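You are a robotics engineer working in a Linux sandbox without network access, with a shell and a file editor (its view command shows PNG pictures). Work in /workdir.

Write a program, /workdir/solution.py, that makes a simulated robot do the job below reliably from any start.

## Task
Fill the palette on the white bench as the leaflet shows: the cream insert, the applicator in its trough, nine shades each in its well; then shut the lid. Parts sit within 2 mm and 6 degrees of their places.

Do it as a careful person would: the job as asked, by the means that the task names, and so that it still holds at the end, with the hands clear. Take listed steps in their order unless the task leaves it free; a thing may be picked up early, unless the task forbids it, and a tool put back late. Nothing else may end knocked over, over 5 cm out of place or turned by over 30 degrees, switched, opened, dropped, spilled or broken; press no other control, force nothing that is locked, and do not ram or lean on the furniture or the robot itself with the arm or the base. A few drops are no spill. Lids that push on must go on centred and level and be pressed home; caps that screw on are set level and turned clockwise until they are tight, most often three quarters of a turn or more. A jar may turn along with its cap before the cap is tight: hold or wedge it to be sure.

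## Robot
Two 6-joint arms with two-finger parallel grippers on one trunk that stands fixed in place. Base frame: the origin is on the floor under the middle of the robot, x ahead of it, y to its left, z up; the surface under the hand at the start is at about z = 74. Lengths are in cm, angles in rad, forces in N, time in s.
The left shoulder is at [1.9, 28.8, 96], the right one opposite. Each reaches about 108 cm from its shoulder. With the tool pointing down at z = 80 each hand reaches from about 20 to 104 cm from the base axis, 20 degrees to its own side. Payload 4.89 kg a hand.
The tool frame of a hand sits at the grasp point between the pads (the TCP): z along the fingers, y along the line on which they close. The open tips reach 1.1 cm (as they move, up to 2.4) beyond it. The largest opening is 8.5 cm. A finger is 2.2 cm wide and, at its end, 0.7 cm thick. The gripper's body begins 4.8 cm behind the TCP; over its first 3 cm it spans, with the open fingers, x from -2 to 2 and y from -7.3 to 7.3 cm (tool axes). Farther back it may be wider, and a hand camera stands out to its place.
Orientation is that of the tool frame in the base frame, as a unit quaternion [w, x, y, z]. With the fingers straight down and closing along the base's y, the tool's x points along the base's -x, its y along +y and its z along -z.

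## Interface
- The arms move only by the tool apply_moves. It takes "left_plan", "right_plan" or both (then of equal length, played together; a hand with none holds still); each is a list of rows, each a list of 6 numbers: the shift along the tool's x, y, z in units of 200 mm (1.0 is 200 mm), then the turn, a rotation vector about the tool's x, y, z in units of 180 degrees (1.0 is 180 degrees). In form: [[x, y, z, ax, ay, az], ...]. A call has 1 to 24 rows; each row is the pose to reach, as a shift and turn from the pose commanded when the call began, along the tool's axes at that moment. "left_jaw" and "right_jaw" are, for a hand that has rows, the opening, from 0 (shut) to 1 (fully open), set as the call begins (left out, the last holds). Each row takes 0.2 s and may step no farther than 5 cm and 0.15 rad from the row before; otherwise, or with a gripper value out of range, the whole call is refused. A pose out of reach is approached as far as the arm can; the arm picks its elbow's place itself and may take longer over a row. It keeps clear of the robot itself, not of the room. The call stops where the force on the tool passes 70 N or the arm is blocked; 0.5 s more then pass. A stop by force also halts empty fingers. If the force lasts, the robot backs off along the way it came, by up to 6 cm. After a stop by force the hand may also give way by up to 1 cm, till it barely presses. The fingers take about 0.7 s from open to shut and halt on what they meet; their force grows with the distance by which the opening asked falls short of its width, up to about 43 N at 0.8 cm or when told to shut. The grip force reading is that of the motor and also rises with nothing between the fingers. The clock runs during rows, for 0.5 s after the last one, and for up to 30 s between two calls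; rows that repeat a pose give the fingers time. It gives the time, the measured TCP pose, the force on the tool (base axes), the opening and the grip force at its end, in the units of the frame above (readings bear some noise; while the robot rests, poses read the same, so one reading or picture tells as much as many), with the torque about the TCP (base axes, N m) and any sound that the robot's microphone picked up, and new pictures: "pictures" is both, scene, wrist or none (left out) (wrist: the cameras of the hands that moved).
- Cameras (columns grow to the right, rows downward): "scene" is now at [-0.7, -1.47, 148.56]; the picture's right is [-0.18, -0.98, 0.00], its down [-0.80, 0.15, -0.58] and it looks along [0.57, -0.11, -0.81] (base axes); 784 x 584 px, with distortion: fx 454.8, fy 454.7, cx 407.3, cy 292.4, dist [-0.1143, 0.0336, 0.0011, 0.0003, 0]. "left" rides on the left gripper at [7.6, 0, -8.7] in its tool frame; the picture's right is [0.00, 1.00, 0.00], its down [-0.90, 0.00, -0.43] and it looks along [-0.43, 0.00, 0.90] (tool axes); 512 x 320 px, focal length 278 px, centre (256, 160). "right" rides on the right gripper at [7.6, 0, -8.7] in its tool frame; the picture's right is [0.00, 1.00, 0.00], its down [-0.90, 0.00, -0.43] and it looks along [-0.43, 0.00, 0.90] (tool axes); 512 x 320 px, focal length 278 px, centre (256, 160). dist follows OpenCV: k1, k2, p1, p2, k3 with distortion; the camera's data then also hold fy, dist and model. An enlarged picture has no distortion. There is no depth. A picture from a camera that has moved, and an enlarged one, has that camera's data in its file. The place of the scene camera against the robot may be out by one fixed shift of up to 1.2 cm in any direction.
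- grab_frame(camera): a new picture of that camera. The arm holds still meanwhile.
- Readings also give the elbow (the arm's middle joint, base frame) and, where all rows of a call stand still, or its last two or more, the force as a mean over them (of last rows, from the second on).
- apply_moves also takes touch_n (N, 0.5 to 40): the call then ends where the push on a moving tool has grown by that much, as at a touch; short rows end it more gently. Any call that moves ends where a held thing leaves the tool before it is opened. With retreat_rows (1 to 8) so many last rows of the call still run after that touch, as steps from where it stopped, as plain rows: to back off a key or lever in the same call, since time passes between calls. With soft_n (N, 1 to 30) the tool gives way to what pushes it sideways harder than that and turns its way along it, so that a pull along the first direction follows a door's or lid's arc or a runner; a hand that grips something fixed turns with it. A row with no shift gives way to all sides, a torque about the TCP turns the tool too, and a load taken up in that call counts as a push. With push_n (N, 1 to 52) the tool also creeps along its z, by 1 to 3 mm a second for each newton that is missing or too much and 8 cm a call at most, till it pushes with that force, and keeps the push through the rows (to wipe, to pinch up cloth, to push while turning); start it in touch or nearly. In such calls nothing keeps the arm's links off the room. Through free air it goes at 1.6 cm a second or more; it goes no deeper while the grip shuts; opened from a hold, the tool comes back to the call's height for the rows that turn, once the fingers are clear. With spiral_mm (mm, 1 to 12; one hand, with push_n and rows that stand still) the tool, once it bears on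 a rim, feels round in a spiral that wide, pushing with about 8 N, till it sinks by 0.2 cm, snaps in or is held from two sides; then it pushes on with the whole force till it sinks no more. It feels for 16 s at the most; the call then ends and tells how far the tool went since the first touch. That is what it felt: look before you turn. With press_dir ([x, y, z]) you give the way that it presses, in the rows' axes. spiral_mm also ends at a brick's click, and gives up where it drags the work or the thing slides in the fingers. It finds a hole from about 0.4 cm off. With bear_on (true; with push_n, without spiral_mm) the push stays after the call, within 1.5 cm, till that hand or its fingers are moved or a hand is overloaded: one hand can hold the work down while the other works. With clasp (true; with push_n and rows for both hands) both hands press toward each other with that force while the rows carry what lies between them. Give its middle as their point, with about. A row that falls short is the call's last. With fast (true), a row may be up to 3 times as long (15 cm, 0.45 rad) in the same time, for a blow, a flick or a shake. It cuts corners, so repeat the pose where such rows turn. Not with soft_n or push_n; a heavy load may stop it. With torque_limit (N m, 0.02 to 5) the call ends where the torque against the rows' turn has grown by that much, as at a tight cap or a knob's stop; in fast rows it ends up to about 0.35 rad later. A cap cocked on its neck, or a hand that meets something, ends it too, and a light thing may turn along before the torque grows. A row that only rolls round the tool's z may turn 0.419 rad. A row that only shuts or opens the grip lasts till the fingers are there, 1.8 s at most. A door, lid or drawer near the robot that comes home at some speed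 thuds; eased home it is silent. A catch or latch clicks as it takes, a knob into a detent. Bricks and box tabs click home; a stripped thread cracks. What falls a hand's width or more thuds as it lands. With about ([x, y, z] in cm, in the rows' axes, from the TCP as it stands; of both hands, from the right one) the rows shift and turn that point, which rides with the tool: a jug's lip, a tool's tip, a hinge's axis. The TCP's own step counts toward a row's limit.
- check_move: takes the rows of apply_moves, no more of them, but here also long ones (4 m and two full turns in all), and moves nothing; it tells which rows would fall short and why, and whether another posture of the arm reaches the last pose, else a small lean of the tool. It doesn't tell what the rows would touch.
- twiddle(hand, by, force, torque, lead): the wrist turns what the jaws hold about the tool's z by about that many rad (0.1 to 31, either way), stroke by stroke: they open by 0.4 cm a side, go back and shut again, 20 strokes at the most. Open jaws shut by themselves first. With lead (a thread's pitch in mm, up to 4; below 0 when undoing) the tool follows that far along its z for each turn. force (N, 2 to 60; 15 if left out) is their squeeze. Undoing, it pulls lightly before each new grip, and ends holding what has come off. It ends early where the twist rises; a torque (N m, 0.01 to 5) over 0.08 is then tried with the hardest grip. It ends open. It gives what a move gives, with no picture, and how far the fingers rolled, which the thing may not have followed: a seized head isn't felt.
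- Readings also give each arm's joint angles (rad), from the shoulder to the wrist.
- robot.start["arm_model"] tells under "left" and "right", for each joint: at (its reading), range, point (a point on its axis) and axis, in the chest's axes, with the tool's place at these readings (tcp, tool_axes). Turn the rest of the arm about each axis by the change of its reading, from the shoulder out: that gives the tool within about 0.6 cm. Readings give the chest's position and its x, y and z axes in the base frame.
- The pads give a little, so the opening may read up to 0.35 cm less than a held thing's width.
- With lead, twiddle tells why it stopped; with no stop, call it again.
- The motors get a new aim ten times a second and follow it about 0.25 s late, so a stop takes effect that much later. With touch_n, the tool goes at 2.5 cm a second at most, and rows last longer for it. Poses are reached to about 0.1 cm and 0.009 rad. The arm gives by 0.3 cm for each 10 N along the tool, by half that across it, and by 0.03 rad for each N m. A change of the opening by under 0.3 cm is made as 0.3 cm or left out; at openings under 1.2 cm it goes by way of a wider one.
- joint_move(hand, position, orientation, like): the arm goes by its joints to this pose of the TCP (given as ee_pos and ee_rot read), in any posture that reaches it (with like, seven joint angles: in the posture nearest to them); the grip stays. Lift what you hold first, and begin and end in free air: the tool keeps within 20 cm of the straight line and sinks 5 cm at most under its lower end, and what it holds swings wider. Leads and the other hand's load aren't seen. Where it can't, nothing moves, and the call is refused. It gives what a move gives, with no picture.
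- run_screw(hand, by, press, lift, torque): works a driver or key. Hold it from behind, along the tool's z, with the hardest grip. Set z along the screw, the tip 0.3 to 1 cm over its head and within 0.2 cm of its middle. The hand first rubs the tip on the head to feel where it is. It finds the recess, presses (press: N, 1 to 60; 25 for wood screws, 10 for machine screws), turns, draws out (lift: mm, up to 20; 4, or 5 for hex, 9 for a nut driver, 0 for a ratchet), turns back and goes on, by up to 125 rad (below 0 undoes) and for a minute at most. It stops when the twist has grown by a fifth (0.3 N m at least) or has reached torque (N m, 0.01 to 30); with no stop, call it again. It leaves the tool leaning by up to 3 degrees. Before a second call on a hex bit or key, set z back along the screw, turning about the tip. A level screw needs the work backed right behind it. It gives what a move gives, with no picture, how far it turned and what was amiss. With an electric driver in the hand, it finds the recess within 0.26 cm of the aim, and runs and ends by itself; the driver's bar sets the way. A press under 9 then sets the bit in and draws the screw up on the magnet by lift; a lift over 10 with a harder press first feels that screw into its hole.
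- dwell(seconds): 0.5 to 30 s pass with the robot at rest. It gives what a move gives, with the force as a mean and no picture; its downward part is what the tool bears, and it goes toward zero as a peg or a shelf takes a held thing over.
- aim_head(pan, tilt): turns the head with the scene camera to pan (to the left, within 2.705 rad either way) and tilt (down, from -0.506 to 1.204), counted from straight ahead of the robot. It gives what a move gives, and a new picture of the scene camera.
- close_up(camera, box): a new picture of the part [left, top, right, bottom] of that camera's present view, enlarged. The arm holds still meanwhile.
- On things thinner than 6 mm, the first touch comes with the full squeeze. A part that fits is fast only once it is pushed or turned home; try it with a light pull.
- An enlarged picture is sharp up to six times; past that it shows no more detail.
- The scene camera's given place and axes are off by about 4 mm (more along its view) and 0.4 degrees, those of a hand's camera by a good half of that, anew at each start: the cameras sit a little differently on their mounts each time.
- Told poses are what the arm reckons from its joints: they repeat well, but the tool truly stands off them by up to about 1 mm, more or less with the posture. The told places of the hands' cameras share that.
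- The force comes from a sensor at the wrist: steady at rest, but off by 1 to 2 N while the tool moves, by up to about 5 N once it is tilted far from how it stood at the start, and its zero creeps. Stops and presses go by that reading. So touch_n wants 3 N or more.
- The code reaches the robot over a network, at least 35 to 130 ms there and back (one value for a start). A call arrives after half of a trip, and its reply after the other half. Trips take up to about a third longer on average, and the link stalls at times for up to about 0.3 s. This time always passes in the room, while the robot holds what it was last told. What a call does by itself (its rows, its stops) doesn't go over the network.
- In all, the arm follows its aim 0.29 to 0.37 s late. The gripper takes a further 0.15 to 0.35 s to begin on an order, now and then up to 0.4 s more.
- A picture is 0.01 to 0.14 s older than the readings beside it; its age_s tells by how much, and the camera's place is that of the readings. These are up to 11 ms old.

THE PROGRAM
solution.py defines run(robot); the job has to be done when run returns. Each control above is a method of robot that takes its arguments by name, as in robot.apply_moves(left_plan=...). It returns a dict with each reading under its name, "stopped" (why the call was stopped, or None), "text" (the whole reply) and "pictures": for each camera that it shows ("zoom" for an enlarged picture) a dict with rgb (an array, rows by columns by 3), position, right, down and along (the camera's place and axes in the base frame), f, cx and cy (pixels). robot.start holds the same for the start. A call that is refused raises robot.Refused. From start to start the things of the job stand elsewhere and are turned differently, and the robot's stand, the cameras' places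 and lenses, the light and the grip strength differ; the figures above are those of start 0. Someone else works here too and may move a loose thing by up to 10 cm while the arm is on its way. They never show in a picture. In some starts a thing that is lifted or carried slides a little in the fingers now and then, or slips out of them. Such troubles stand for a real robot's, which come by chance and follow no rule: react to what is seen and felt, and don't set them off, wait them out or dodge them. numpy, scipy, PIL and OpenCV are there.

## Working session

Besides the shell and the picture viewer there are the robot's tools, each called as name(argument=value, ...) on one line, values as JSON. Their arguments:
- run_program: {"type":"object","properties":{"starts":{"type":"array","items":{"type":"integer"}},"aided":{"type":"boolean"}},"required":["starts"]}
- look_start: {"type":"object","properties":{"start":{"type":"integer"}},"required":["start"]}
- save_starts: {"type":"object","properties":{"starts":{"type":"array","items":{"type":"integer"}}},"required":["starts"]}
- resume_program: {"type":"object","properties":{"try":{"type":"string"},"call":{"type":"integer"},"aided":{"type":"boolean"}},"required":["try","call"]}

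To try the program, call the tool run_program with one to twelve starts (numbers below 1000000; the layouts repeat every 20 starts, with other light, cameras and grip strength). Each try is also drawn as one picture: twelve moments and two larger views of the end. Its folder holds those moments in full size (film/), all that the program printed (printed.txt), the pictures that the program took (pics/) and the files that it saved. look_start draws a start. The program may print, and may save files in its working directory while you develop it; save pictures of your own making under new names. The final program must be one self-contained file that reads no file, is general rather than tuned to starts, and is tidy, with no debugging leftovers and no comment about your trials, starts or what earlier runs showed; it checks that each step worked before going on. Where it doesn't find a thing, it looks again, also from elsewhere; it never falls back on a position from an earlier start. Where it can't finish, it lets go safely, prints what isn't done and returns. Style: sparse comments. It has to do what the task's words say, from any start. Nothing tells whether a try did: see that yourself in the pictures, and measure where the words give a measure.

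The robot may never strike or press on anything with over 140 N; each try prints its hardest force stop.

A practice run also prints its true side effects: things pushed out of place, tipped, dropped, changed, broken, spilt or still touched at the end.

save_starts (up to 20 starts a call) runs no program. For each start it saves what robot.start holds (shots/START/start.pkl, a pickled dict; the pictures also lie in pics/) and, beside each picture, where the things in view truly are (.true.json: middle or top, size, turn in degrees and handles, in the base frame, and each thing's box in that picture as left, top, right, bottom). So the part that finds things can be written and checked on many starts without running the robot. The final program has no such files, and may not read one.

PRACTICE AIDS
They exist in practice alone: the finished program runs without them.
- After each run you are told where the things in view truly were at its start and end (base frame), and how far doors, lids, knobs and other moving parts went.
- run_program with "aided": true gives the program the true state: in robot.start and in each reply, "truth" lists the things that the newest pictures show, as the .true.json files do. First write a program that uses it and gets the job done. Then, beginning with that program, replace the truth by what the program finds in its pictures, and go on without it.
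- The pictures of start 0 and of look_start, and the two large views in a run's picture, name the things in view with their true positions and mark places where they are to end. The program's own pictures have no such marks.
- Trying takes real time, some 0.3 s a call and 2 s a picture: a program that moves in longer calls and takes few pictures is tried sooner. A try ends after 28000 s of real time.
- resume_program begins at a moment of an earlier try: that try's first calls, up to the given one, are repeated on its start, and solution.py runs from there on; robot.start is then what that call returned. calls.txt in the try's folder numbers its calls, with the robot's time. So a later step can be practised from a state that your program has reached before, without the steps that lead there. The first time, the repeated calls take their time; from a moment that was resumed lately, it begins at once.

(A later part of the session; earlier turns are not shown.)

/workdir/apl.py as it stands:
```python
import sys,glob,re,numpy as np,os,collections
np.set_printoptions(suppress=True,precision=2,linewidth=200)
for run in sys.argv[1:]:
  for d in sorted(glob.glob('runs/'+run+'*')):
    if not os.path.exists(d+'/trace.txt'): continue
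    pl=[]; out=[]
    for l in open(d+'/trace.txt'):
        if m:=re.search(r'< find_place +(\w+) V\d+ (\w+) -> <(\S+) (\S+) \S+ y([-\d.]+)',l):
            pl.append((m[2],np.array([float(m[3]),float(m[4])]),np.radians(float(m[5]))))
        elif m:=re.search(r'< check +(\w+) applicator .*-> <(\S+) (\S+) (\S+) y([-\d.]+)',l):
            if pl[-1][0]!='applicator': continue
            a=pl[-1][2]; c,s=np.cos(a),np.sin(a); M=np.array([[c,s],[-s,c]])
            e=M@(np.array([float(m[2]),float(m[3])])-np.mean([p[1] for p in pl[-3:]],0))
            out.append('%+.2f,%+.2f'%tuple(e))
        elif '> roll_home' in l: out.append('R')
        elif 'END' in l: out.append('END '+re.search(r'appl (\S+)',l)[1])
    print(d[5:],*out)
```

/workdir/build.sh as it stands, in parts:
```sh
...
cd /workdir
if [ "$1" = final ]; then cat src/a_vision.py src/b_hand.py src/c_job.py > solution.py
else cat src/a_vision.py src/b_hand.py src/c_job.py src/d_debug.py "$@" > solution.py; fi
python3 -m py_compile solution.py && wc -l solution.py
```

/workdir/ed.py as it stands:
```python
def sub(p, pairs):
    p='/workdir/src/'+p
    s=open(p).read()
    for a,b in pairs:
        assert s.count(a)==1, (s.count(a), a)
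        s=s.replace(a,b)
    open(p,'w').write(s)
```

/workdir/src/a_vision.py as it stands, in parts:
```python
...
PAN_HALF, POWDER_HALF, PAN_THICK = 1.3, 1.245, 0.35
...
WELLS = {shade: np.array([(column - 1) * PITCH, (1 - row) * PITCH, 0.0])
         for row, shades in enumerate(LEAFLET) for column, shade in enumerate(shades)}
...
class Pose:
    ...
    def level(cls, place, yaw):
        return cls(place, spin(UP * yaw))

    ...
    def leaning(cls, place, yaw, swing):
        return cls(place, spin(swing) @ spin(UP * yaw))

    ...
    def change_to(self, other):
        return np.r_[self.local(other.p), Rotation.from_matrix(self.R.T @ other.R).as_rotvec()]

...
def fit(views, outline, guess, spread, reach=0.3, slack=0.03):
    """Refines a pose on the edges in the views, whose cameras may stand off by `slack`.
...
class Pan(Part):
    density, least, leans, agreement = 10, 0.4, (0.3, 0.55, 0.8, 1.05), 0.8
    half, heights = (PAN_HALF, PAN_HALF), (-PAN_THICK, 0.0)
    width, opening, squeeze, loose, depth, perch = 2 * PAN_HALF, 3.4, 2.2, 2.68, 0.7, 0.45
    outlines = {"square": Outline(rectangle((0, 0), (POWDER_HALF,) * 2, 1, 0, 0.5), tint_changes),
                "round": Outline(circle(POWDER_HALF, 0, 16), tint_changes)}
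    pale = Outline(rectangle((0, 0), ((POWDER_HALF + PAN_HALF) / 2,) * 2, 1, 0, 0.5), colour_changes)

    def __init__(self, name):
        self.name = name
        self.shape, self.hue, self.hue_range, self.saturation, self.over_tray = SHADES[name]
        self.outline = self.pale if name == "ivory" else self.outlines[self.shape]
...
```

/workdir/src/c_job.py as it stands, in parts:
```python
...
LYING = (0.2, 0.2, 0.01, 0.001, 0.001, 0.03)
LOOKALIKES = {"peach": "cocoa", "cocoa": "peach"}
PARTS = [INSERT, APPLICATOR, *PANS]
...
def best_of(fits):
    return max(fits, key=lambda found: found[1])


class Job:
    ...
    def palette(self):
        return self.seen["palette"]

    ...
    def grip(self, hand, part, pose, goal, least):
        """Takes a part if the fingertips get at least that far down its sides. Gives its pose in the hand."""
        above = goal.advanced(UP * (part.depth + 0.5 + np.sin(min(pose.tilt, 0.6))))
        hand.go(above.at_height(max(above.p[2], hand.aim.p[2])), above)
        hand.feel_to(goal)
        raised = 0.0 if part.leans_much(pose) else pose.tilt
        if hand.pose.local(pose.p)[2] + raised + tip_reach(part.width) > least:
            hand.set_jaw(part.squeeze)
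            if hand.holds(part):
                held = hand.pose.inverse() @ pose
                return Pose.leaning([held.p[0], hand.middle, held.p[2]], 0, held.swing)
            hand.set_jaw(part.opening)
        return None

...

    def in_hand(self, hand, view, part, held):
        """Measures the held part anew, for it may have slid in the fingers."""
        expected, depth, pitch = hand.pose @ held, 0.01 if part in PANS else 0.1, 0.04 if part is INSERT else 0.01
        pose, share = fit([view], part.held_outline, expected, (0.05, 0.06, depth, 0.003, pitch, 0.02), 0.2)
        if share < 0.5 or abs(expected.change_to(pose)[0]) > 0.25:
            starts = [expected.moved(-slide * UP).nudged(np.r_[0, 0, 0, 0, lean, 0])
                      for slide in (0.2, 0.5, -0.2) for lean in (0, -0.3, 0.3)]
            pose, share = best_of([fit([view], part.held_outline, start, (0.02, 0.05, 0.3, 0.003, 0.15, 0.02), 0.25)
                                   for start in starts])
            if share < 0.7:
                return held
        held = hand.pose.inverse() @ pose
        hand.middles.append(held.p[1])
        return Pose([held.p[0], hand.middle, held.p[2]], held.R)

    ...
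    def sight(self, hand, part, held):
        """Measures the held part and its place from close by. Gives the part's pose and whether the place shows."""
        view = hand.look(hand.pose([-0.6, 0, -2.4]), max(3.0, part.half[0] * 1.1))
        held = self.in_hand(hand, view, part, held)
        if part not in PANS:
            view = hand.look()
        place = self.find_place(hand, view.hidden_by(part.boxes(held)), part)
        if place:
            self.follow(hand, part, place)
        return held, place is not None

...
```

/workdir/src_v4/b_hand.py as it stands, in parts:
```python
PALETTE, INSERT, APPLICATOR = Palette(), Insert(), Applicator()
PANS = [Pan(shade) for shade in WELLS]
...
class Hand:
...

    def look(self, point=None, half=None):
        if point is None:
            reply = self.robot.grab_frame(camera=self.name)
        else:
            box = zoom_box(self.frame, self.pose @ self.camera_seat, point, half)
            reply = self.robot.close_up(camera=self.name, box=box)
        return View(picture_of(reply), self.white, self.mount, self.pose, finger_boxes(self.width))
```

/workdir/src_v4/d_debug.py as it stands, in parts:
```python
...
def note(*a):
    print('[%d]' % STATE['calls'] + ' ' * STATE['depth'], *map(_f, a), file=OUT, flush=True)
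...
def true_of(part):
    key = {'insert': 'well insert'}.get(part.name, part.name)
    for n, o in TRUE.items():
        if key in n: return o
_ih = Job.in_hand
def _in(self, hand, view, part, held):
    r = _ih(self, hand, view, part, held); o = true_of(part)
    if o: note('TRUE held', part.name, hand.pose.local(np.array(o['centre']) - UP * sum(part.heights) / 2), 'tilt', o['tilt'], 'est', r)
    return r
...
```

resume_program(try="036_start118", call=152, aided=true)

```text
start 118: the program ran to its end; ended at 254 s after 1 calls; force stops 0; side effects: none; picture: runs/037_start118/film.png
truly, at the start (base frame, cm): papaya palette middle [63.8, -13.1, 74.6], turned -46.0 degrees; nine well insert middle [65.7, -42.2, 75.4], turned -83.0 degrees; square ivory matte pan middle [50.3, 20.6, 75.5], turned -77.0 degrees; round peach metallic pan middle [56.4, -43.3, 75.5], turned -83.0 degrees; square lemon shimmer pan middle [49.6, -37.2, 75.5], turned -83.0 degrees; square pink metallic pan middle [59.1, 8.7, 75.5], turned -77.0 degrees; round coral red matte pan middle [51.8, 14.0, 75.5], turned -77.0 degrees; square marigold satin pan middle [51.2, -50.7, 75.5], turned -83.0 degrees; square lilac matte pan middle [56.1, 22.0, 75.5], turned -77.0 degrees; round berry glitter pan middle [55.6, -36.5, 75.5], turned -83.0 degrees; round cocoa satin pan middle [53.3, 7.4, 75.5], turned -77.0 degrees; sponge applicator middle [67.1, 17.5, 75.6], turned -167.0 degrees; square lagoon matte pan middle [57.1, -50.1, 75.5], turned -83.0 degrees; round cobalt metallic pan middle [50.4, -44.0, 75.5], turned -83.0 degrees; right eyeshadow tray middle [59.9, -42.9, 74.6], turned -83.0 degrees; square fern shimmer pan middle [57.6, 15.3, 75.5], turned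 -77.0 degrees
truly, at the end (base frame, cm): papaya palette middle [63.3, -12.5, 74.6], turned -68.0 degrees; nine well insert middle [64.2, -12.1, 74.9], turned 22.0 degrees; square ivory matte pan middle [66.2, -7.6, 74.9], turned -68.0 degrees; round peach metallic pan middle [56.4, -43.3, 75.5], turned -83.0 degrees; square lemon shimmer pan middle [49.6, -37.2, 75.5], turned -83.0 degrees; square pink metallic pan middle [59.1, 8.7, 75.5], turned -77.0 degrees; round coral red matte pan middle [51.8, 14.0, 75.5], turned -77.0 degrees; square marigold satin pan middle [51.2, -50.7, 75.5], turned -83.0 degrees; round berry glitter pan middle [55.6, -36.5, 75.5], turned -83.0 degrees; round cocoa satin pan middle [53.3, 7.4, 75.5], turned -77.0 degrees; sponge applicator middle [57.4, -14.4, 74.7], turned -158.0 degrees; papaya palette lid middle [75.2, -7.5, 79.7], turned to 140.0 degrees (shut 0.0, open 140.0); square fern shimmer pan middle [57.6, 15.3, 75.5], turned -77.0 degrees; left eyeshadow tray middle [61.1, 16.1, 74.8], turned -77.0 degrees; leaflet middle [91.8, -6.5, 87.3], turned -97.0 degrees; right eyeshadow tray middle [59.9, -42.9, 74.6], turned -83.0 degrees
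truly, parts that move: papaya palette lid turns from 0 (shut) to 140 (open) degrees: 140 at the start, 140 to 140 on the way, 140 at the end
papaya palette [63.3, -12.5, 74.6] -68.0
papaya palette lid [75.2, -7.5, 79.7] None
```

```bash
cd /workdir && cat > t.py <<'EOF'
from ed import sub
sub('a_vision.py', [
("2 * PAN_HALF, 3.4, 2.2, 2.68, 0.7, 0.45", "2 * PAN_HALF, 3.4, 2.2, 2.68, 0.54, 0.45"),
])
sub('b_hand.py', [
("""    def look(self, point=None, half=None):
""","""    def look_at_load(self, part):
        return self.look(self.pose([-0.6, 0, -2.4]), max(3.0, part.half[0] * 1.1))

    def look(self, point=None, half=None):
"""),
])
sub('c_job.py', [
("""LOOKALIKES =""", """GRIPPED = (0.07, 0.06, 0.01, 0.003, 0.01, 0.02)
SLID = (0.004, 0.06, 0.25, 0.003, 0.02, 0.02)
LOOKALIKES ="""),
("""                return Pose.leaning([held.p[0], hand.middle, held.p[2]], 0, held.swing)
""","""                held = Pose.leaning([held.p[0], hand.middle, held.p[2]], 0, held.swing)
                return self.in_hand(hand, hand.look_at_load(part), part, held, GRIPPED)
"""),
("""    def in_hand(self, hand, view, part, held):
        \"\"\"Measures the held part anew, for it may have slid in the fingers.\"\"\"
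        expected, depth, pitch = hand.pose @ held, 0.01 if part in PANS else 0.1, 0.04 if part is INSERT else 0.01
        pose, share = fit([view], part.held_outline, expected, (0.05, 0.06, depth, 0.003, pitch, 0.02), 0.2)
        if share < 0.5 or abs(expected.change_to(pose)[0]) > 0.25:
""","""    def in_hand(self, hand, view, part, held, spread):
        \"\"\"Measures the held part anew. Once gripped, it can only slide down or tip in the fingers.\"\"\"
        expected = hand.pose @ held
        pose, share = fit([view], part.held_outline, expected, spread, 0.25)
        if share < 0.6:
"""),
("""            pose, share = best_of([fit([view], part.held_outline, start, (0.02, 0.05, 0.3, 0.003, 0.15, 0.02), 0.25)
                                   for start in starts])
""","""            spread = (*spread[:4], 0.15, spread[5])
            pose, share = best_of([fit([view], part.held_outline, start, spread, 0.25) for start in starts])
"""),
("""        view = hand.look(hand.pose([-0.6, 0, -2.4]), max(3.0, part.half[0] * 1.1))
        held = self.in_hand(hand, view, part, held)
""","""        view = hand.look_at_load(part)
        held = self.in_hand(hand, view, part, held, SLID)
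"""),
])
sub('d_debug.py', [
("""def _in(self, hand, view, part, held):
    r = _ih(self, hand, view, part, held); o = true_of(part)
""","""def _in(self, hand, view, part, held, spread):
    r = _ih(self, hand, view, part, held, spread); o = true_of(part)
    if o and part in PANS and spread is SLID:
        ins = true_of(INSERT); yaw = self.palette.yaw
        well = Pose.level(ins['centre'], yaw)(WELLS[part.name])
        note('AIM', hand, part, ((np.array(o['centre']) - well) @ hand.pose.R)[:2], 'tips', hand.tips - hand.rim)
"""),
])
EOF
python3 t.py && ./build.sh
```

```text
1557 solution.py
```

run_program(starts=[110,113,114,116,117,118,119,104,100,106], aided=true)

```text
start 110: the program ran to its end; ended at 1005 s after 601 calls; force stops 0; side effects: none; picture: runs/038_start110/film.png
truly, at the start (base frame, cm): papaya palette middle [59.5, 4.8, 74.6], turned 111.0 degrees; nine well insert middle [62.9, -27.6, 75.4], turned -89.0 degrees; square ivory matte pan middle [46.6, 41.1, 75.5], turned -95.0 degrees; round peach metallic pan middle [53.5, -27.8, 75.5], turned -89.0 degrees; square lemon shimmer pan middle [47.4, -21.1, 75.5], turned -89.0 degrees; square pink metallic pan middle [51.3, 27.0, 75.5], turned -95.0 degrees; round coral red matte pan middle [46.0, 34.3, 75.5], turned -95.0 degrees; square marigold satin pan middle [47.6, -34.7, 75.5], turned -89.0 degrees; square lilac matte pan middle [52.6, 40.5, 75.5], turned -95.0 degrees; round berry glitter pan middle [53.4, -21.0, 75.5], turned -89.0 degrees; round cocoa satin pan middle [45.3, 27.5, 75.5], turned -95.0 degrees; sponge applicator middle [61.6, 32.8, 75.6], turned 175.0 degrees; right eyeshadow tray middle [57.1, -27.7, 74.6], turned -89.0 degrees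; round cobalt metallic pan middle [47.5, -27.9, 75.5], turned -89.0 degrees; square lagoon matte pan middle [53.6, -34.6, 75.5], turned -89.0 degrees; papaya palette lid middle [47.4, 0.2, 79.7], turned to 140.0 degrees (shut 0.0, open 140.0)
truly, at the end (base frame, cm): papaya palette middle [59.6, 4.8, 74.6], turned 111.0 degrees; nine well insert middle [58.5, 4.3, 74.9], turned -69.0 degrees; square ivory matte pan middle [56.6, 0.0, 74.9], turned -69.0 degrees; round peach metallic pan middle [55.4, 3.1, 74.9], turned -69.0 degrees; square lemon shimmer pan middle [54.1, 6.4, 74.9], turned -69.0 degrees; square pink metallic pan middle [59.7, 1.2, 74.9], turned -70.0 degrees; round coral red matte pan middle [58.5, 4.4, 74.9], turned -71.0 degrees; square marigold satin pan middle [57.3, 7.5, 74.9], turned -70.0 degrees; square lilac matte pan middle [63.0, 2.3, 74.9], turned -69.0 degrees; round berry glitter pan middle [61.6, 5.5, 74.9], turned -69.0 degrees; round cocoa satin pan middle [60.5, 8.7, 74.9], turned -70.0 degrees; sponge applicator middle [64.9, 6.8, 74.7], turned 20.0 degrees; square lagoon matte pan middle [53.6, -34.6, 75.5], turned -89.0 degrees; square fern shimmer pan middle [51.9, 33.7, 75.5], turned -95.0 degrees; left eyeshadow tray middle [55.5, 33.4, 74.8], turned -95.0 degrees; round cobalt metallic pan middle [47.5, -27.9, 75.5], turned -89.0 degrees
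truly, parts that move: papaya palette lid turns from 0 (shut) to 140 (open) degrees: 140 at the start, -0 to 140 on the way, -0 at the end

start 113: the program ran to its end; ended at 951 s after 527 calls; force stops 0; side effects: none; picture: runs/038_start113/film.png
truly, at the start (base frame, cm): papaya palette middle [44.2, 3.3, 74.6], turned 17.0 degrees; nine well insert middle [56.4, -23.6, 75.4], turned -77.0 degrees; square ivory matte pan middle [39.4, 37.9, 75.5], turned -78.0 degrees; round peach metallic pan middle [47.3, -25.7, 75.5], turned -77.0 degrees; square lemon shimmer pan middle [39.9, -20.4, 75.5], turned -77.0 degrees; square pink metallic pan middle [48.1, 25.9, 75.5], turned -78.0 degrees; round coral red matte pan middle [40.8, 31.3, 75.5], turned -78.0 degrees; square marigold satin pan middle [42.9, -33.7, 75.5], turned -77.0 degrees; square lilac matte pan middle [45.3, 39.2, 75.5], turned -78.0 degrees; round berry glitter pan middle [45.7, -19.1, 75.5], turned -77.0 degrees; round cocoa satin pan middle [42.2, 24.6, 75.5], turned -78.0 degrees; sponge applicator middle [56.1, 34.5, 75.6], turned -168.0 degrees; square lagoon matte pan middle [48.8, -32.3, 75.5], turned -77.0 degrees; right eyeshadow tray middle [50.8, -24.9, 74.6], turned -77.0 degrees; round cobalt metallic pan middle [41.4, -27.0, 75.5], turned -77.0 degrees; left eyeshadow tray middle [50.2, 33.3, 74.8], turned -78.0 degrees
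truly, at the end (base frame, cm): papaya palette middle [44.3, 3.2, 74.6], turned 17.0 degrees; nine well insert middle [43.9, 4.2, 74.9], turned 17.0 degrees; square ivory matte pan middle [39.7, 6.4, 74.9], turned 17.0 degrees; round peach metallic pan middle [42.9, 7.5, 74.9], turned -56.0 degrees; square lemon shimmer pan middle [46.2, 8.3, 74.9], turned -73.0 degrees; square pink metallic pan middle [40.6, 3.2, 74.9], turned 16.0 degrees; round coral red matte pan middle [44.0, 4.1, 74.9], turned -60.0 degrees; square marigold satin pan middle [47.1, 5.2, 74.9], turned -73.0 degrees; square lilac matte pan middle [41.6, 0.0, 74.9], turned -73.0 degrees; round berry glitter pan middle [44.9, 0.9, 74.9], turned -58.0 degrees; round cocoa satin pan middle [48.1, 2.0, 74.9], turned 16.0 degrees; sponge applicator middle [45.8, -2.3, 74.7], turned -73.0 degrees; square lagoon matte pan middle [48.8, -32.3, 75.5], turned -77.0 degrees; square fern shimmer pan middle [46.7, 32.5, 75.5], turned -78.0 degrees; left eyeshadow tray middle [50.2, 33.3, 74.8], turned -78.0 degrees; round cobalt metallic pan middle [41.4, -27.0, 75.5], turned -77.0 degrees
truly, parts that move: papaya palette lid turns from 0 (shut) to 140 (open) degrees: 140 at the start, -0 to 140 on the way, -0 at the end

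start 114: the program ran to its end; ended at 926 s after 513 calls; force stops 0; side effects: none; picture: runs/038_start114/film.png
truly, at the start (base frame, cm): papaya palette middle [38.5, -11.6, 74.6], turned -160.0 degrees; nine well insert middle [51.6, -39.6, 75.4], turned -93.0 degrees; square ivory matte pan middle [39.0, 24.7, 75.5], turned -91.0 degrees; round peach metallic pan middle [42.2, -39.2, 75.5], turned -93.0 degrees; square lemon shimmer pan middle [36.5, -32.1, 75.5], turned -93.0 degrees; square pink metallic pan middle [44.8, 11.0, 75.5], turned -91.0 degrees; round coral red matte pan middle [38.9, 17.9, 75.5], turned -91.0 degrees; square marigold satin pan middle [35.9, -45.7, 75.5], turned -93.0 degrees; square lilac matte pan middle [45.0, 24.6, 75.5], turned -91.0 degrees; round berry glitter pan middle [42.5, -32.4, 75.5], turned -93.0 degrees; round cocoa satin pan middle [38.8, 11.1, 75.5], turned -91.0 degrees; sponge applicator middle [54.6, 17.6, 75.6], turned 179.0 degrees; leaflet middle [76.7, -17.0, 87.3], turned -83.0 degrees; papaya palette lid middle [42.9, -23.8, 79.7], turned to 140.0 degrees (shut 0.0, open 140.0); square lagoon matte pan middle [41.9, -46.0, 75.5], turned -93.0 degrees; square fern shimmer pan middle [44.9, 17.8, 75.5], turned -91.0 degrees
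truly, at the end (base frame, cm): papaya palette middle [38.4, -10.3, 74.6], turned -158.0 degrees; nine well insert middle [38.7, -11.4, 74.9], turned -158.0 degrees; square ivory matte pan middle [43.0, -13.2, 74.9], turned 22.0 degrees; round peach metallic pan middle [40.0, -14.5, 74.9], turned -68.0 degrees; square lemon shimmer pan middle [36.8, -15.8, 74.9], turned -159.0 degrees; square pink metallic pan middle [41.8, -10.1, 74.9], turned -69.0 degrees; round coral red matte pan middle [38.8, -11.4, 74.9], turned -69.0 degrees; square marigold satin pan middle [35.6, -12.6, 74.9], turned -68.0 degrees; square lilac matte pan middle [40.6, -6.9, 74.9], turned -68.0 degrees; round berry glitter pan middle [37.5, -8.2, 74.9], turned -158.0 degrees; round cocoa satin pan middle [34.3, -9.4, 74.9], turned -68.0 degrees; sponge applicator middle [36.1, -5.0, 74.7], turned 112.0 degrees; square lagoon matte pan middle [41.9, -46.0, 75.5], turned -93.0 degrees; right eyeshadow tray middle [45.8, -39.3, 74.6], turned -93.0 degrees; round cobalt metallic pan middle [36.2, -38.9, 75.5], turned -93.0 degrees
truly, parts that move: papaya palette lid turns from 0 (shut) to 140 (open) degrees: 140 at the start, -0 to 140 on the way, -0 at the end

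start 116: the program ran to its end; ended at 853 s after 494 calls; force stops 0; side effects: none; picture: runs/038_start116/film.png
truly, at the start (base frame, cm): papaya palette middle [52.6, 2.5, 74.6], turned -166.0 degrees; nine well insert middle [60.0, -27.8, 75.4], turned -83.0 degrees; square ivory matte pan middle [48.9, 40.9, 75.5], turned -100.0 degrees; round peach metallic pan middle [50.7, -28.9, 75.5], turned -83.0 degrees; square lemon shimmer pan middle [43.9, -22.9, 75.5], turned -83.0 degrees; square pink metallic pan middle [52.6, 26.5, 75.5], turned -100.0 degrees; round coral red matte pan middle [47.8, 34.2, 75.5], turned -100.0 degrees; square marigold satin pan middle [45.5, -36.4, 75.5], turned -83.0 degrees; square lilac matte pan middle [54.9, 39.9, 75.5], turned -100.0 degrees; round berry glitter pan middle [49.9, -22.2, 75.5], turned -83.0 degrees; round cocoa satin pan middle [46.7, 27.5, 75.5], turned -100.0 degrees; sponge applicator middle [63.3, 31.6, 75.6], turned 170.0 degrees; left eyeshadow tray middle [57.3, 32.6, 74.8], turned -100.0 degrees; square fern shimmer pan middle [53.7, 33.2, 75.5], turned -100.0 degrees; square lagoon matte pan middle [51.5, -35.7, 75.5], turned -83.0 degrees; right eyeshadow tray middle [54.2, -28.5, 74.6], turned -83.0 degrees
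truly, at the end (base frame, cm): papaya palette middle [52.6, 2.5, 74.6], turned -166.0 degrees; nine well insert middle [52.9, 1.4, 74.9], turned 15.0 degrees; square ivory matte pan middle [57.1, -1.1, 74.9], turned -165.0 degrees; round peach metallic pan middle [53.6, -1.9, 74.9], turned -70.0 degrees; square lemon shimmer pan middle [50.4, -2.7, 74.9], turned -76.0 degrees; square pink metallic pan middle [56.1, 2.3, 74.9], turned -76.0 degrees; round coral red matte pan middle [52.9, 1.4, 74.9], turned -86.0 degrees; square marigold satin pan middle [49.6, 0.7, 74.9], turned -75.0 degrees; square lilac matte pan middle [55.3, 5.6, 74.9], turned -76.0 degrees; round berry glitter pan middle [52.1, 4.8, 74.9], turned -148.0 degrees; round cocoa satin pan middle [48.7, 3.9, 74.9], turned -86.0 degrees; sponge applicator middle [51.1, 8.1, 74.7], turned 104.0 degrees; square lagoon matte pan middle [51.5, -35.7, 75.5], turned -83.0 degrees; square fern shimmer pan middle [53.7, 33.2, 75.5], turned -100.0 degrees; left eyeshadow tray middle [57.3, 32.6, 74.8], turned -100.0 degrees; round cobalt metallic pan middle [44.7, -29.6, 75.5], turned -83.0 degrees
truly, parts that move: papaya palette lid turns from 0 (shut) to 140 (open) degrees: 140 at the start, -0 to 140 on the way, -0 at the end

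start 117: the program ran to its end; ended at 1256 s after 685 calls; force stops 0; side effects: none; picture: runs/038_start117/film.png
truly, at the start (base frame, cm): papaya palette middle [63.6, 1.0, 74.6], turned -173.0 degrees; nine well insert middle [73.3, -28.7, 75.4], turned -88.0 degrees; square ivory matte pan middle [56.3, 36.7, 75.5], turned -102.0 degrees; round peach metallic pan middle [63.9, -29.0, 75.5], turned -88.0 degrees; square lemon shimmer pan middle [57.7, -22.3, 75.5], turned -88.0 degrees; square pink metallic pan middle [59.5, 22.2, 75.5], turned -102.0 degrees; round coral red matte pan middle [55.0, 30.0, 75.5], turned -102.0 degrees; square marigold satin pan middle [58.1, -35.9, 75.5], turned -88.0 degrees; square lilac matte pan middle [62.2, 35.5, 75.5], turned -102.0 degrees; round berry glitter pan middle [63.7, -22.2, 75.5], turned -88.0 degrees; round cocoa satin pan middle [53.6, 23.4, 75.5], turned -102.0 degrees; sponge applicator middle [70.3, 26.9, 75.6], turned 168.0 degrees; round cobalt metallic pan middle [57.9, -29.1, 75.5], turned -88.0 degrees; square lagoon matte pan middle [64.1, -35.7, 75.5], turned -88.0 degrees; square fern shimmer pan middle [60.9, 28.8, 75.5], turned -102.0 degrees; right eyeshadow tray middle [67.5, -28.8, 74.6], turned -88.0 degrees
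truly, at the end (base frame, cm): papaya palette middle [63.6, 1.1, 74.6], turned -173.0 degrees; nine well insert middle [63.7, 0.1, 74.9], turned 7.0 degrees; square ivory matte pan middle [67.4, -2.9, 74.9], turned -84.0 degrees; round peach metallic pan middle [64.1, -3.2, 74.9], turned -83.0 degrees; square lemon shimmer pan middle [60.7, -3.7, 74.9], turned -173.0 degrees; square pink metallic pan middle [67.1, 0.5, 74.9], turned -83.0 degrees; round coral red matte pan middle [63.6, 0.1, 74.9], turned -95.0 degrees; square marigold satin pan middle [60.4, -0.4, 74.9], turned -83.0 degrees; square lilac matte pan middle [66.7, 3.8, 74.9], turned -83.0 degrees; round berry glitter pan middle [63.3, 3.4, 74.9], turned -155.0 degrees; round cocoa satin pan middle [60.0, 3.0, 74.9], turned -95.0 degrees; sponge applicator middle [62.9, 6.8, 74.7], turned 96.0 degrees; square lagoon matte pan middle [64.1, -35.7, 75.5], turned -88.0 degrees; round cobalt metallic pan middle [57.9, -29.1, 75.5], turned -88.0 degrees; square fern shimmer pan middle [61.0, 28.9, 75.5], turned -101.0 degrees; left eyeshadow tray middle [64.5, 28.1, 74.8], turned -101.0 degrees
truly, parts that move: papaya palette lid turns from 0 (shut) to 140 (open) degrees: 140 at the start, -0 to 140 on the way, -0 at the end

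start 118: the program ran to its end; ended at 1132 s after 656 calls; force stops 0; side effects: none; picture: runs/038_start118/film.png
truly, at the start (base frame, cm): papaya palette middle [63.8, -13.1, 74.6], turned -46.0 degrees; nine well insert middle [65.7, -42.2, 75.4], turned -83.0 degrees; square ivory matte pan middle [50.3, 20.6, 75.5], turned -77.0 degrees; round peach metallic pan middle [56.4, -43.3, 75.5], turned -83.0 degrees; square lemon shimmer pan middle [49.6, -37.2, 75.5], turned -83.0 degrees; square pink metallic pan middle [59.1, 8.7, 75.5], turned -77.0 degrees; round coral red matte pan middle [51.8, 14.0, 75.5], turned -77.0 degrees; square marigold satin pan middle [51.2, -50.7, 75.5], turned -83.0 degrees; square lilac matte pan middle [56.1, 22.0, 75.5], turned -77.0 degrees; round berry glitter pan middle [55.6, -36.5, 75.5], turned -83.0 degrees; round cocoa satin pan middle [53.3, 7.4, 75.5], turned -77.0 degrees; sponge applicator middle [67.1, 17.5, 75.6], turned -167.0 degrees; square lagoon matte pan middle [57.1, -50.1, 75.5], turned -83.0 degrees; round cobalt metallic pan middle [50.4, -44.0, 75.5], turned -83.0 degrees; right eyeshadow tray middle [59.9, -42.9, 74.6], turned -83.0 degrees; square fern shimmer pan middle [57.6, 15.3, 75.5], turned -77.0 degrees
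truly, at the end (base frame, cm): papaya palette middle [63.7, -13.0, 74.6], turned -46.0 degrees; nine well insert middle [64.5, -12.3, 74.9], turned 43.0 degrees; square ivory matte pan middle [64.5, -7.5, 74.9], turned -46.0 degrees; round peach metallic pan middle [66.9, -10.1, 74.9], turned -40.0 degrees; square lemon shimmer pan middle [69.2, -12.5, 74.9], turned -47.0 degrees; square pink metallic pan middle [62.2, -9.8, 74.9], turned -45.0 degrees; round coral red matte pan middle [64.4, -12.3, 74.9], turned -32.0 degrees; square marigold satin pan middle [66.7, -14.8, 74.9], turned -47.0 degrees; square lilac matte pan middle [59.7, -12.3, 74.9], turned -47.0 degrees; round berry glitter pan middle [62.1, -14.7, 74.9], turned -43.0 degrees; round cocoa satin pan middle [64.3, -17.2, 74.9], turned -31.0 degrees; sponge applicator middle [59.6, -17.1, 74.7], turned -134.0 degrees; round cobalt metallic pan middle [50.4, -44.0, 75.5], turned -83.0 degrees; square lagoon matte pan middle [57.1, -50.1, 75.5], turned -83.0 degrees; right eyeshadow tray middle [59.9, -42.9, 74.6], turned -83.0 degrees
truly, parts that move: papaya palette lid turns from 0 (shut) to 140 (open) degrees: 140 at the start, -0 to 140 on the way, -0 at the end

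start 119: the program ran to its end; ended at 917 s after 525 calls; force stops 0; side effects: none; picture: runs/038_start119/film.png
truly, at the start (base frame, cm): papaya palette middle [48.6, -9.8, 74.6], turned 8.0 degrees; nine well insert middle [55.0, -36.6, 75.4], turned -88.0 degrees; square ivory matte pan middle [39.0, 30.3, 75.5], turned -81.0 degrees; round peach metallic pan middle [45.6, -36.9, 75.5], turned -88.0 degrees; square lemon shimmer pan middle [39.4, -30.3, 75.5], turned -88.0 degrees; square pink metallic pan middle [47.1, 17.8, 75.5], turned -81.0 degrees; round coral red matte pan middle [40.0, 23.6, 75.5], turned -81.0 degrees; square marigold satin pan middle [39.8, -43.9, 75.5], turned -88.0 degrees; square lilac matte pan middle [44.9, 31.2, 75.5], turned -81.0 degrees; round berry glitter pan middle [45.4, -30.1, 75.5], turned -88.0 degrees; round cocoa satin pan middle [41.1, 16.9, 75.5], turned -81.0 degrees; sponge applicator middle [55.5, 26.1, 75.6], turned -171.0 degrees; papaya palette lid middle [46.7, 3.0, 79.7], turned to 140.0 degrees (shut 0.0, open 140.0); right eyeshadow tray middle [49.2, -36.8, 74.6], turned -88.0 degrees; square lagoon matte pan middle [45.8, -43.7, 75.5], turned -88.0 degrees; square fern shimmer pan middle [46.0, 24.5, 75.5], turned -81.0 degrees
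truly, at the end (base frame, cm): papaya palette middle [48.6, -10.0, 74.6], turned 8.0 degrees; nine well insert middle [48.5, -9.0, 74.9], turned 8.0 degrees; square ivory matte pan middle [44.6, -6.0, 74.9], turned -82.0 degrees; round peach metallic pan middle [48.0, -5.7, 74.9], turned -81.0 degrees; square lemon shimmer pan middle [51.3, -5.2, 74.9], turned -83.0 degrees; square pink metallic pan middle [45.2, -9.5, 74.9], turned -82.0 degrees; round coral red matte pan middle [48.4, -9.0, 74.9], turned -72.0 degrees; square marigold satin pan middle [51.8, -8.5, 74.9], turned -81.0 degrees; square lilac matte pan middle [45.5, -12.8, 74.9], turned -82.0 degrees; round berry glitter pan middle [48.9, -12.4, 74.9], turned -82.0 degrees; round cocoa satin pan middle [52.3, -11.9, 74.9], turned -73.0 degrees; sponge applicator middle [49.3, -15.7, 74.7], turned -82.0 degrees; square lagoon matte pan middle [45.8, -43.7, 75.5], turned -88.0 degrees; right eyeshadow tray middle [49.2, -36.8, 74.6], turned -88.0 degrees; round cobalt metallic pan middle [39.6, -37.1, 75.5], turned -88.0 degrees; square fern shimmer pan middle [46.1, 24.6, 75.5], turned -81.0 degrees
truly, parts that move: papaya palette lid turns from 0 (shut) to 140 (open) degrees: 140 at the start, -0 to 140 on the way, -0 at the end

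start 104: the program ran to its end; ended at 876 s after 528 calls; force stops 0; side effects: none; picture: runs/038_start104/film.png
truly, at the start (base frame, cm): papaya palette middle [47.7, -8.8, 74.6], turned -90.0 degrees; nine well insert middle [62.4, -33.0, 75.4], turned -81.0 degrees; square ivory matte pan middle [43.3, 24.1, 75.5], turned -79.0 degrees; round peach metallic pan middle [53.1, -34.5, 75.5], turned -81.0 degrees; square lemon shimmer pan middle [46.1, -28.8, 75.5], turned -81.0 degrees; square pink metallic pan middle [51.8, 11.9, 75.5], turned -79.0 degrees; round coral red matte pan middle [44.6, 17.5, 75.5], turned -79.0 degrees; square marigold satin pan middle [48.3, -42.2, 75.5], turned -81.0 degrees; square lilac matte pan middle [49.2, 25.3, 75.5], turned -79.0 degrees; round berry glitter pan middle [52.0, -27.8, 75.5], turned -81.0 degrees; round cocoa satin pan middle [45.9, 10.8, 75.5], turned -79.0 degrees; sponge applicator middle [60.0, 20.5, 75.6], turned -169.0 degrees; papaya palette lid middle [60.6, -8.9, 79.7], turned to 140.0 degrees (shut 0.0, open 140.0); left eyeshadow tray middle [54.0, 19.3, 74.8], turned -79.0 degrees; square fern shimmer pan middle [50.5, 18.6, 75.5], turned -79.0 degrees; square lagoon matte pan middle [54.2, -41.2, 75.5], turned -81.0 degrees
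truly, at the end (base frame, cm): papaya palette middle [47.7, -8.8, 74.6], turned -90.0 degrees; nine well insert middle [48.7, -8.8, 74.9], turned -1.0 degrees; square ivory matte pan middle [52.2, -5.4, 74.9], turned -90.0 degrees; round peach metallic pan middle [52.1, -8.9, 74.9], turned -80.0 degrees; square lemon shimmer pan middle [52.1, -12.3, 74.9], turned -91.0 degrees; square pink metallic pan middle [48.7, -5.4, 74.9], turned -90.0 degrees; round coral red matte pan middle [48.7, -8.8, 74.9], turned -78.0 degrees; square marigold satin pan middle [48.7, -12.2, 74.9], turned -90.0 degrees; square lilac matte pan middle [45.4, -5.4, 74.9], turned -91.0 degrees; round berry glitter pan middle [45.3, -8.8, 74.9], turned -81.0 degrees; round cocoa satin pan middle [45.3, -12.1, 74.9], turned -80.0 degrees; sponge applicator middle [42.0, -8.8, 74.7], turned -1.0 degrees; square lagoon matte pan middle [54.2, -41.2, 75.5], turned -81.0 degrees; round cobalt metallic pan middle [47.2, -35.5, 75.5], turned -81.0 degrees; right eyeshadow tray middle [56.7, -33.9, 74.6], turned -81.0 degrees
truly, parts that move: papaya palette lid turns from 0 (shut) to 140 (open) degrees: 140 at the start, -0 to 140 on the way, -0 at the end

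start 100: the program ran to its end; ended at 833 s after 496 calls; force stops 0; side effects: none; picture: runs/038_start100/film.png
truly, at the start (base frame, cm): papaya palette middle [48.0, -8.4, 74.6], turned -127.0 degrees; nine well insert middle [59.8, -35.2, 75.4], turned -90.0 degrees; square ivory matte pan middle [42.1, 27.3, 75.5], turned -85.0 degrees; round peach metallic pan middle [50.4, -35.1, 75.5], turned -90.0 degrees; square lemon shimmer pan middle [44.5, -28.3, 75.5], turned -90.0 degrees; square pink metallic pan middle [49.2, 14.2, 75.5], turned -85.0 degrees; round coral red matte pan middle [42.7, 20.5, 75.5], turned -85.0 degrees; square marigold satin pan middle [44.4, -41.9, 75.5], turned -90.0 degrees; square lilac matte pan middle [48.1, 27.8, 75.5], turned -85.0 degrees; round berry glitter pan middle [50.5, -28.3, 75.5], turned -90.0 degrees; round cocoa satin pan middle [43.2, 13.8, 75.5], turned -85.0 degrees; sponge applicator middle [58.3, 21.8, 75.6], turned -175.0 degrees; square fern shimmer pan middle [48.7, 21.0, 75.5], turned -85.0 degrees; left eyeshadow tray middle [52.2, 21.3, 74.8], turned -85.0 degrees; square lagoon matte pan middle [50.4, -41.9, 75.5], turned -90.0 degrees; papaya palette lid middle [58.4, -16.1, 79.7], turned to 140.0 degrees (shut 0.0, open 140.0)
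truly, at the end (base frame, cm): papaya palette middle [47.9, -8.3, 74.6], turned -126.0 degrees; nine well insert middle [48.7, -8.9, 74.9], turned 144.0 degrees; square ivory matte pan middle [53.5, -8.3, 74.9], turned -126.0 degrees; round peach metallic pan middle [51.4, -11.0, 74.9], turned -126.0 degrees; square lemon shimmer pan middle [49.4, -13.6, 74.9], turned -126.0 degrees; square pink metallic pan middle [50.6, -6.2, 74.9], turned -126.0 degrees; round coral red matte pan middle [48.7, -8.9, 74.9], turned -125.0 degrees; square marigold satin pan middle [46.8, -11.6, 74.9], turned -127.0 degrees; square lilac matte pan middle [48.1, -4.2, 74.9], turned -127.0 degrees; round berry glitter pan middle [45.9, -7.0, 74.9], turned -126.0 degrees; round cocoa satin pan middle [43.9, -9.7, 74.9], turned -123.0 degrees; sponge applicator middle [43.2, -5.0, 74.7], turned -37.0 degrees; square lagoon matte pan middle [50.4, -41.9, 75.5], turned -90.0 degrees; right eyeshadow tray middle [54.0, -35.2, 74.6], turned -90.0 degrees; round cobalt metallic pan middle [44.4, -35.1, 75.5], turned -90.0 degrees
truly, parts that move: papaya palette lid turns from 0 (shut) to 140 (open) degrees: 140 at the start, -0 to 140 on the way, -0 at the end

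start 106: the program ran to its end; ended at 886 s after 505 calls; force stops 0; side effects: none; picture: runs/038_start106/film.png
truly, at the start (base frame, cm): papaya palette middle [50.5, -3.1, 74.6], turned -86.0 degrees; nine well insert middle [54.8, -32.5, 75.4], turned -85.0 degrees; square ivory matte pan middle [39.5, 29.2, 75.5], turned -89.0 degrees; round peach metallic pan middle [45.4, -33.3, 75.5], turned -85.0 degrees; square lemon shimmer pan middle [38.8, -27.1, 75.5], turned -85.0 degrees; square pink metallic pan middle [45.7, 15.7, 75.5], turned -89.0 degrees; round coral red matte pan middle [39.6, 22.4, 75.5], turned -89.0 degrees; square marigold satin pan middle [40.0, -40.6, 75.5], turned -85.0 degrees; square lilac matte pan middle [45.5, 29.3, 75.5], turned -89.0 degrees; round berry glitter pan middle [44.8, -26.6, 75.5], turned -85.0 degrees; round cocoa satin pan middle [39.7, 15.6, 75.5], turned -89.0 degrees; sponge applicator middle [55.3, 22.6, 75.6], turned -179.0 degrees; papaya palette lid middle [63.4, -2.2, 79.7], turned to 140.0 degrees (shut 0.0, open 140.0); square fern shimmer pan middle [45.6, 22.5, 75.5], turned -89.0 degrees; left eyeshadow tray middle [49.2, 22.5, 74.8], turned -89.0 degrees; square lagoon matte pan middle [46.0, -40.1, 75.5], turned -85.0 degrees
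truly, at the end (base frame, cm): papaya palette middle [50.4, -3.1, 74.6], turned -86.0 degrees; nine well insert middle [51.5, -3.0, 74.9], turned 3.0 degrees; square ivory matte pan middle [54.7, 0.5, 74.9], turned -86.0 degrees; round peach metallic pan middle [54.8, -2.9, 74.9], turned -82.0 degrees; square lemon shimmer pan middle [55.2, -6.2, 74.9], turned -87.0 degrees; square pink metallic pan middle [51.3, 0.3, 74.9], turned -86.0 degrees; round coral red matte pan middle [51.4, -3.0, 74.9], turned -86.0 degrees; square marigold satin pan middle [51.7, -6.4, 74.9], turned -86.0 degrees; square lilac matte pan middle [47.9, 0.2, 74.9], turned -87.0 degrees; round berry glitter pan middle [48.1, -3.2, 74.9], turned -86.0 degrees; round cocoa satin pan middle [48.3, -6.7, 74.9], turned -86.0 degrees; sponge applicator middle [44.7, -3.5, 74.7], turned -176.0 degrees; square lagoon matte pan middle [46.0, -40.1, 75.5], turned -85.0 degrees; right eyeshadow tray middle [49.0, -33.0, 74.6], turned -85.0 degrees; round cobalt metallic pan middle [39.4, -33.9, 75.5], turned -85.0 degrees
truly, parts that move: papaya palette lid turns from 0 (shut) to 140 (open) degrees: 140 at the start, -0 to 140 on the way, -0 at the end
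```

```bash
cd /workdir && python3 sm.py 038 | sed -E 's/(G!){4,}/G!+/g; s/ OVER:[-+?]*( |$)/ O\1/g'; python3 miss.py 038; python3 apl.py 038; wc -l src/*.py
```

```text
038_start100 l inse:g+ appl:g+ ivor:g+ peac:g+ lemo:g+ pink:g+ cora:g+ mari:g+ lila:g+ berr:g+ coco:g+ O LID:{heard: click@482}+
      END inse 0.05 appl 0.09 ivor 0.14 peac 0.13 lemo 0.12 pink 0.15 cora 0.05 mari 0.08 lila 0.11 berr 0.13 coco 0.10 pal [47.9, -8.3] -126.0
038_start104 l inse:g+ appl:g+ ivor:g+ peac:g+ lemo:g+ pink:g+ cora:g+ mari:g+ lila:g+ berr:g+ coco:g+ O LID:{heard: click@514}+
      END inse 0.05 appl 0.07 ivor 0.04 peac 0.08 lemo 0.06 pink 0.08 cora 0.05 mari 0.02 lila 0.03 berr 0.05 coco 0.08 pal [47.7, -8.8] -90.0
038_start106 l inse:g+ appl:g+ ivor:g+ peac:g+ lemo:g+ pink:g+ cora:g+ mari:g+ lila:g-P+ O berr:g+ coco:g+ O LID:{heard: click@491}+
      END inse 0.06 appl 0.06 ivor 0.09 peac 0.08 lemo 0.15 pink 0.08 cora 0.06 mari 0.05 lila 0.07 berr 0.06 coco 0.07 pal [50.4, -3.1] -86.0
038_start110 l inse:g[LOST@39]g[LOST@56]g[LOST@74]g+ O appl:g+ ivor:g+ peac:g+ lemo:g+ pink:g+ cora:g+ mari:g+ lila:g+ berr:g+ coco:g+ O LID:{heard: click@587}+
      END inse 0.17 appl 0.09 ivor 0.07 peac 0.11 lemo 0.13 pink 0.15 cora 0.12 mari 0.14 lila 0.17 berr 0.24 coco 0.14 pal [59.6, 4.8] 111.0
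038_start113 ll inse:g+ appl:g-R-R+ O ivor:g+ peac:g+ lemo:g+ pink:g+ cora:g+ mari:g+ lila:g+ berr:g+ coco:g+ O LID:{heard: click@513}+
      END inse 0.09 appl 0.18 ivor 0.08 peac 0.11 lemo 0.16 pink 0.14 cora 0.10 mari 0.14 lila 0.14 berr 0.10 coco 0.15 pal [44.3, 3.2] 17.0
038_start114 l{left hand out of reach, approached as @9}{left hand out of reach, approached as @13} inse:g+ appl:g+ ivor:g+ peac:g+ lemo:Dg+ O pink:g+ cora:g+ mari:g+ lila:g+ berr:Sg+ coco:g+ O LID:{heard: click@499}+
      END inse 0.16 appl 0.15 ivor 0.22 peac 0.10 lemo 0.15 pink 0.18 cora 0.13 mari 0.07 lila 0.09 berr 0.08 coco 0.07 pal [38.4, -10.3] -158.0
038_start116 l inse:g+ appl:g+ ivor:g+ peac:g+ lemo:g+ pink:g+ cora:g+ mari:g+ lila:g+ berr:g+ coco:g+ O LID:{heard: click@480}+
      END inse 0.09 appl 0.07 ivor 0.17 peac 0.15 lemo 0.05 pink 0.06 cora 0.09 mari 0.07 lila 0.03 berr 0.09 coco 0.03 pal [52.6, 2.5] -166.0
038_start117 l inse:g+ appl:g+ ivor:g[LOST@124]G!g+ O peac:g+ lemo:g+ pink:g+ cora:g+ mari:g+ lila:g+ berr:g+ coco:g-P-P-P-P-P+ O LID:{heard: click@671}+
      END inse 0.05 appl 0.01 ivor 0.12 peac 0.12 lemo 0.07 pink 0.03 cora 0.13 mari 0.06 lila 0.05 berr 0.04 coco 0.06 pal [63.6, 1.1] -173.0
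038_start118 l inse:g+ appl:g+ ivor:g+ peac:g+ lemo:g+ pink:g+ cora:g+ mari:g+ lila:g-P-P-P-P+ OVER:+--R+++-+++-+-+ O berr:g+ coco:g+ O LID:{heard: click@641}+
      END inse 0.04 appl 0.16 ivor 0.09 peac 0.17 lemo 0.12 pink 0.08 cora 0.07 mari 0.12 lila 0.16 berr 0.13 coco 0.12 pal [63.7, -13.0] -46.0
038_start119 l inse:g+ appl:g+ ivor:g+ peac:g+ lemo:g+ pink:g+ cora:g+ mari:g+ lila:g+ berr:g+ coco:g+ O LID:{heard: click@511}+
      END inse 0.06 appl 0.10 ivor 0.07 peac 0.11 lemo 0.09 pink 0.13 cora 0.07 mari 0.02 lila 0.06 berr 0.08 coco 0.05 pal [48.6, -10.0] 8.0
038_start106 left lilac off [-0.05 -0.19] tilt 0.129 z 75.27 hand [48.01, 0.11, 77.72, 3.9] hand-place [-0.01  0.01] held [-0.086, 0.01, -1.765, 0.0, 0.02]
038_start117 left cocoa off [-0.02 -0.17] tilt 0.114 z 75.21 hand [59.8, 2.81, 77.62, 7.1] hand-place [-0.03 -0.05] held [0.1, -0.022, -1.826, 0.05, 0.01]
038_start118 left lilac off [-0.   -0.26] tilt 0.137 z 75.26 hand [59.8, -12.39, 77.74, 43.8] hand-place [ 0.01 -0.01] held [-0.006, -0.028, -1.795, -0.01, -0.02]
90
038_start100 +0.07,+0.04 END 0.09
038_start104 +0.05,+0.05 END 0.07
038_start106 -0.03,+0.02 END 0.06
038_start110 +0.01,+0.01 +0.02,+0.02 END 0.09
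038_start113 -0.10,+0.10 R -0.10,-0.10 R -0.10,+0.05 END 0.18
038_start114 +0.07,-0.02 END 0.15
038_start116 +0.02,-0.07 END 0.07
038_start117 +0.02,-0.06 -0.01,+0.01 END 0.01
038_start118 -0.08,+0.01 +0.09,-0.16 R +0.08,+0.03 END 0.16
038_start119 -0.01,+0.08 END 0.10
  572 src/a_vision.py
  164 src/b_hand.py
  727 src/c_job.py
   94 src/d_debug.py
 1557 total
```

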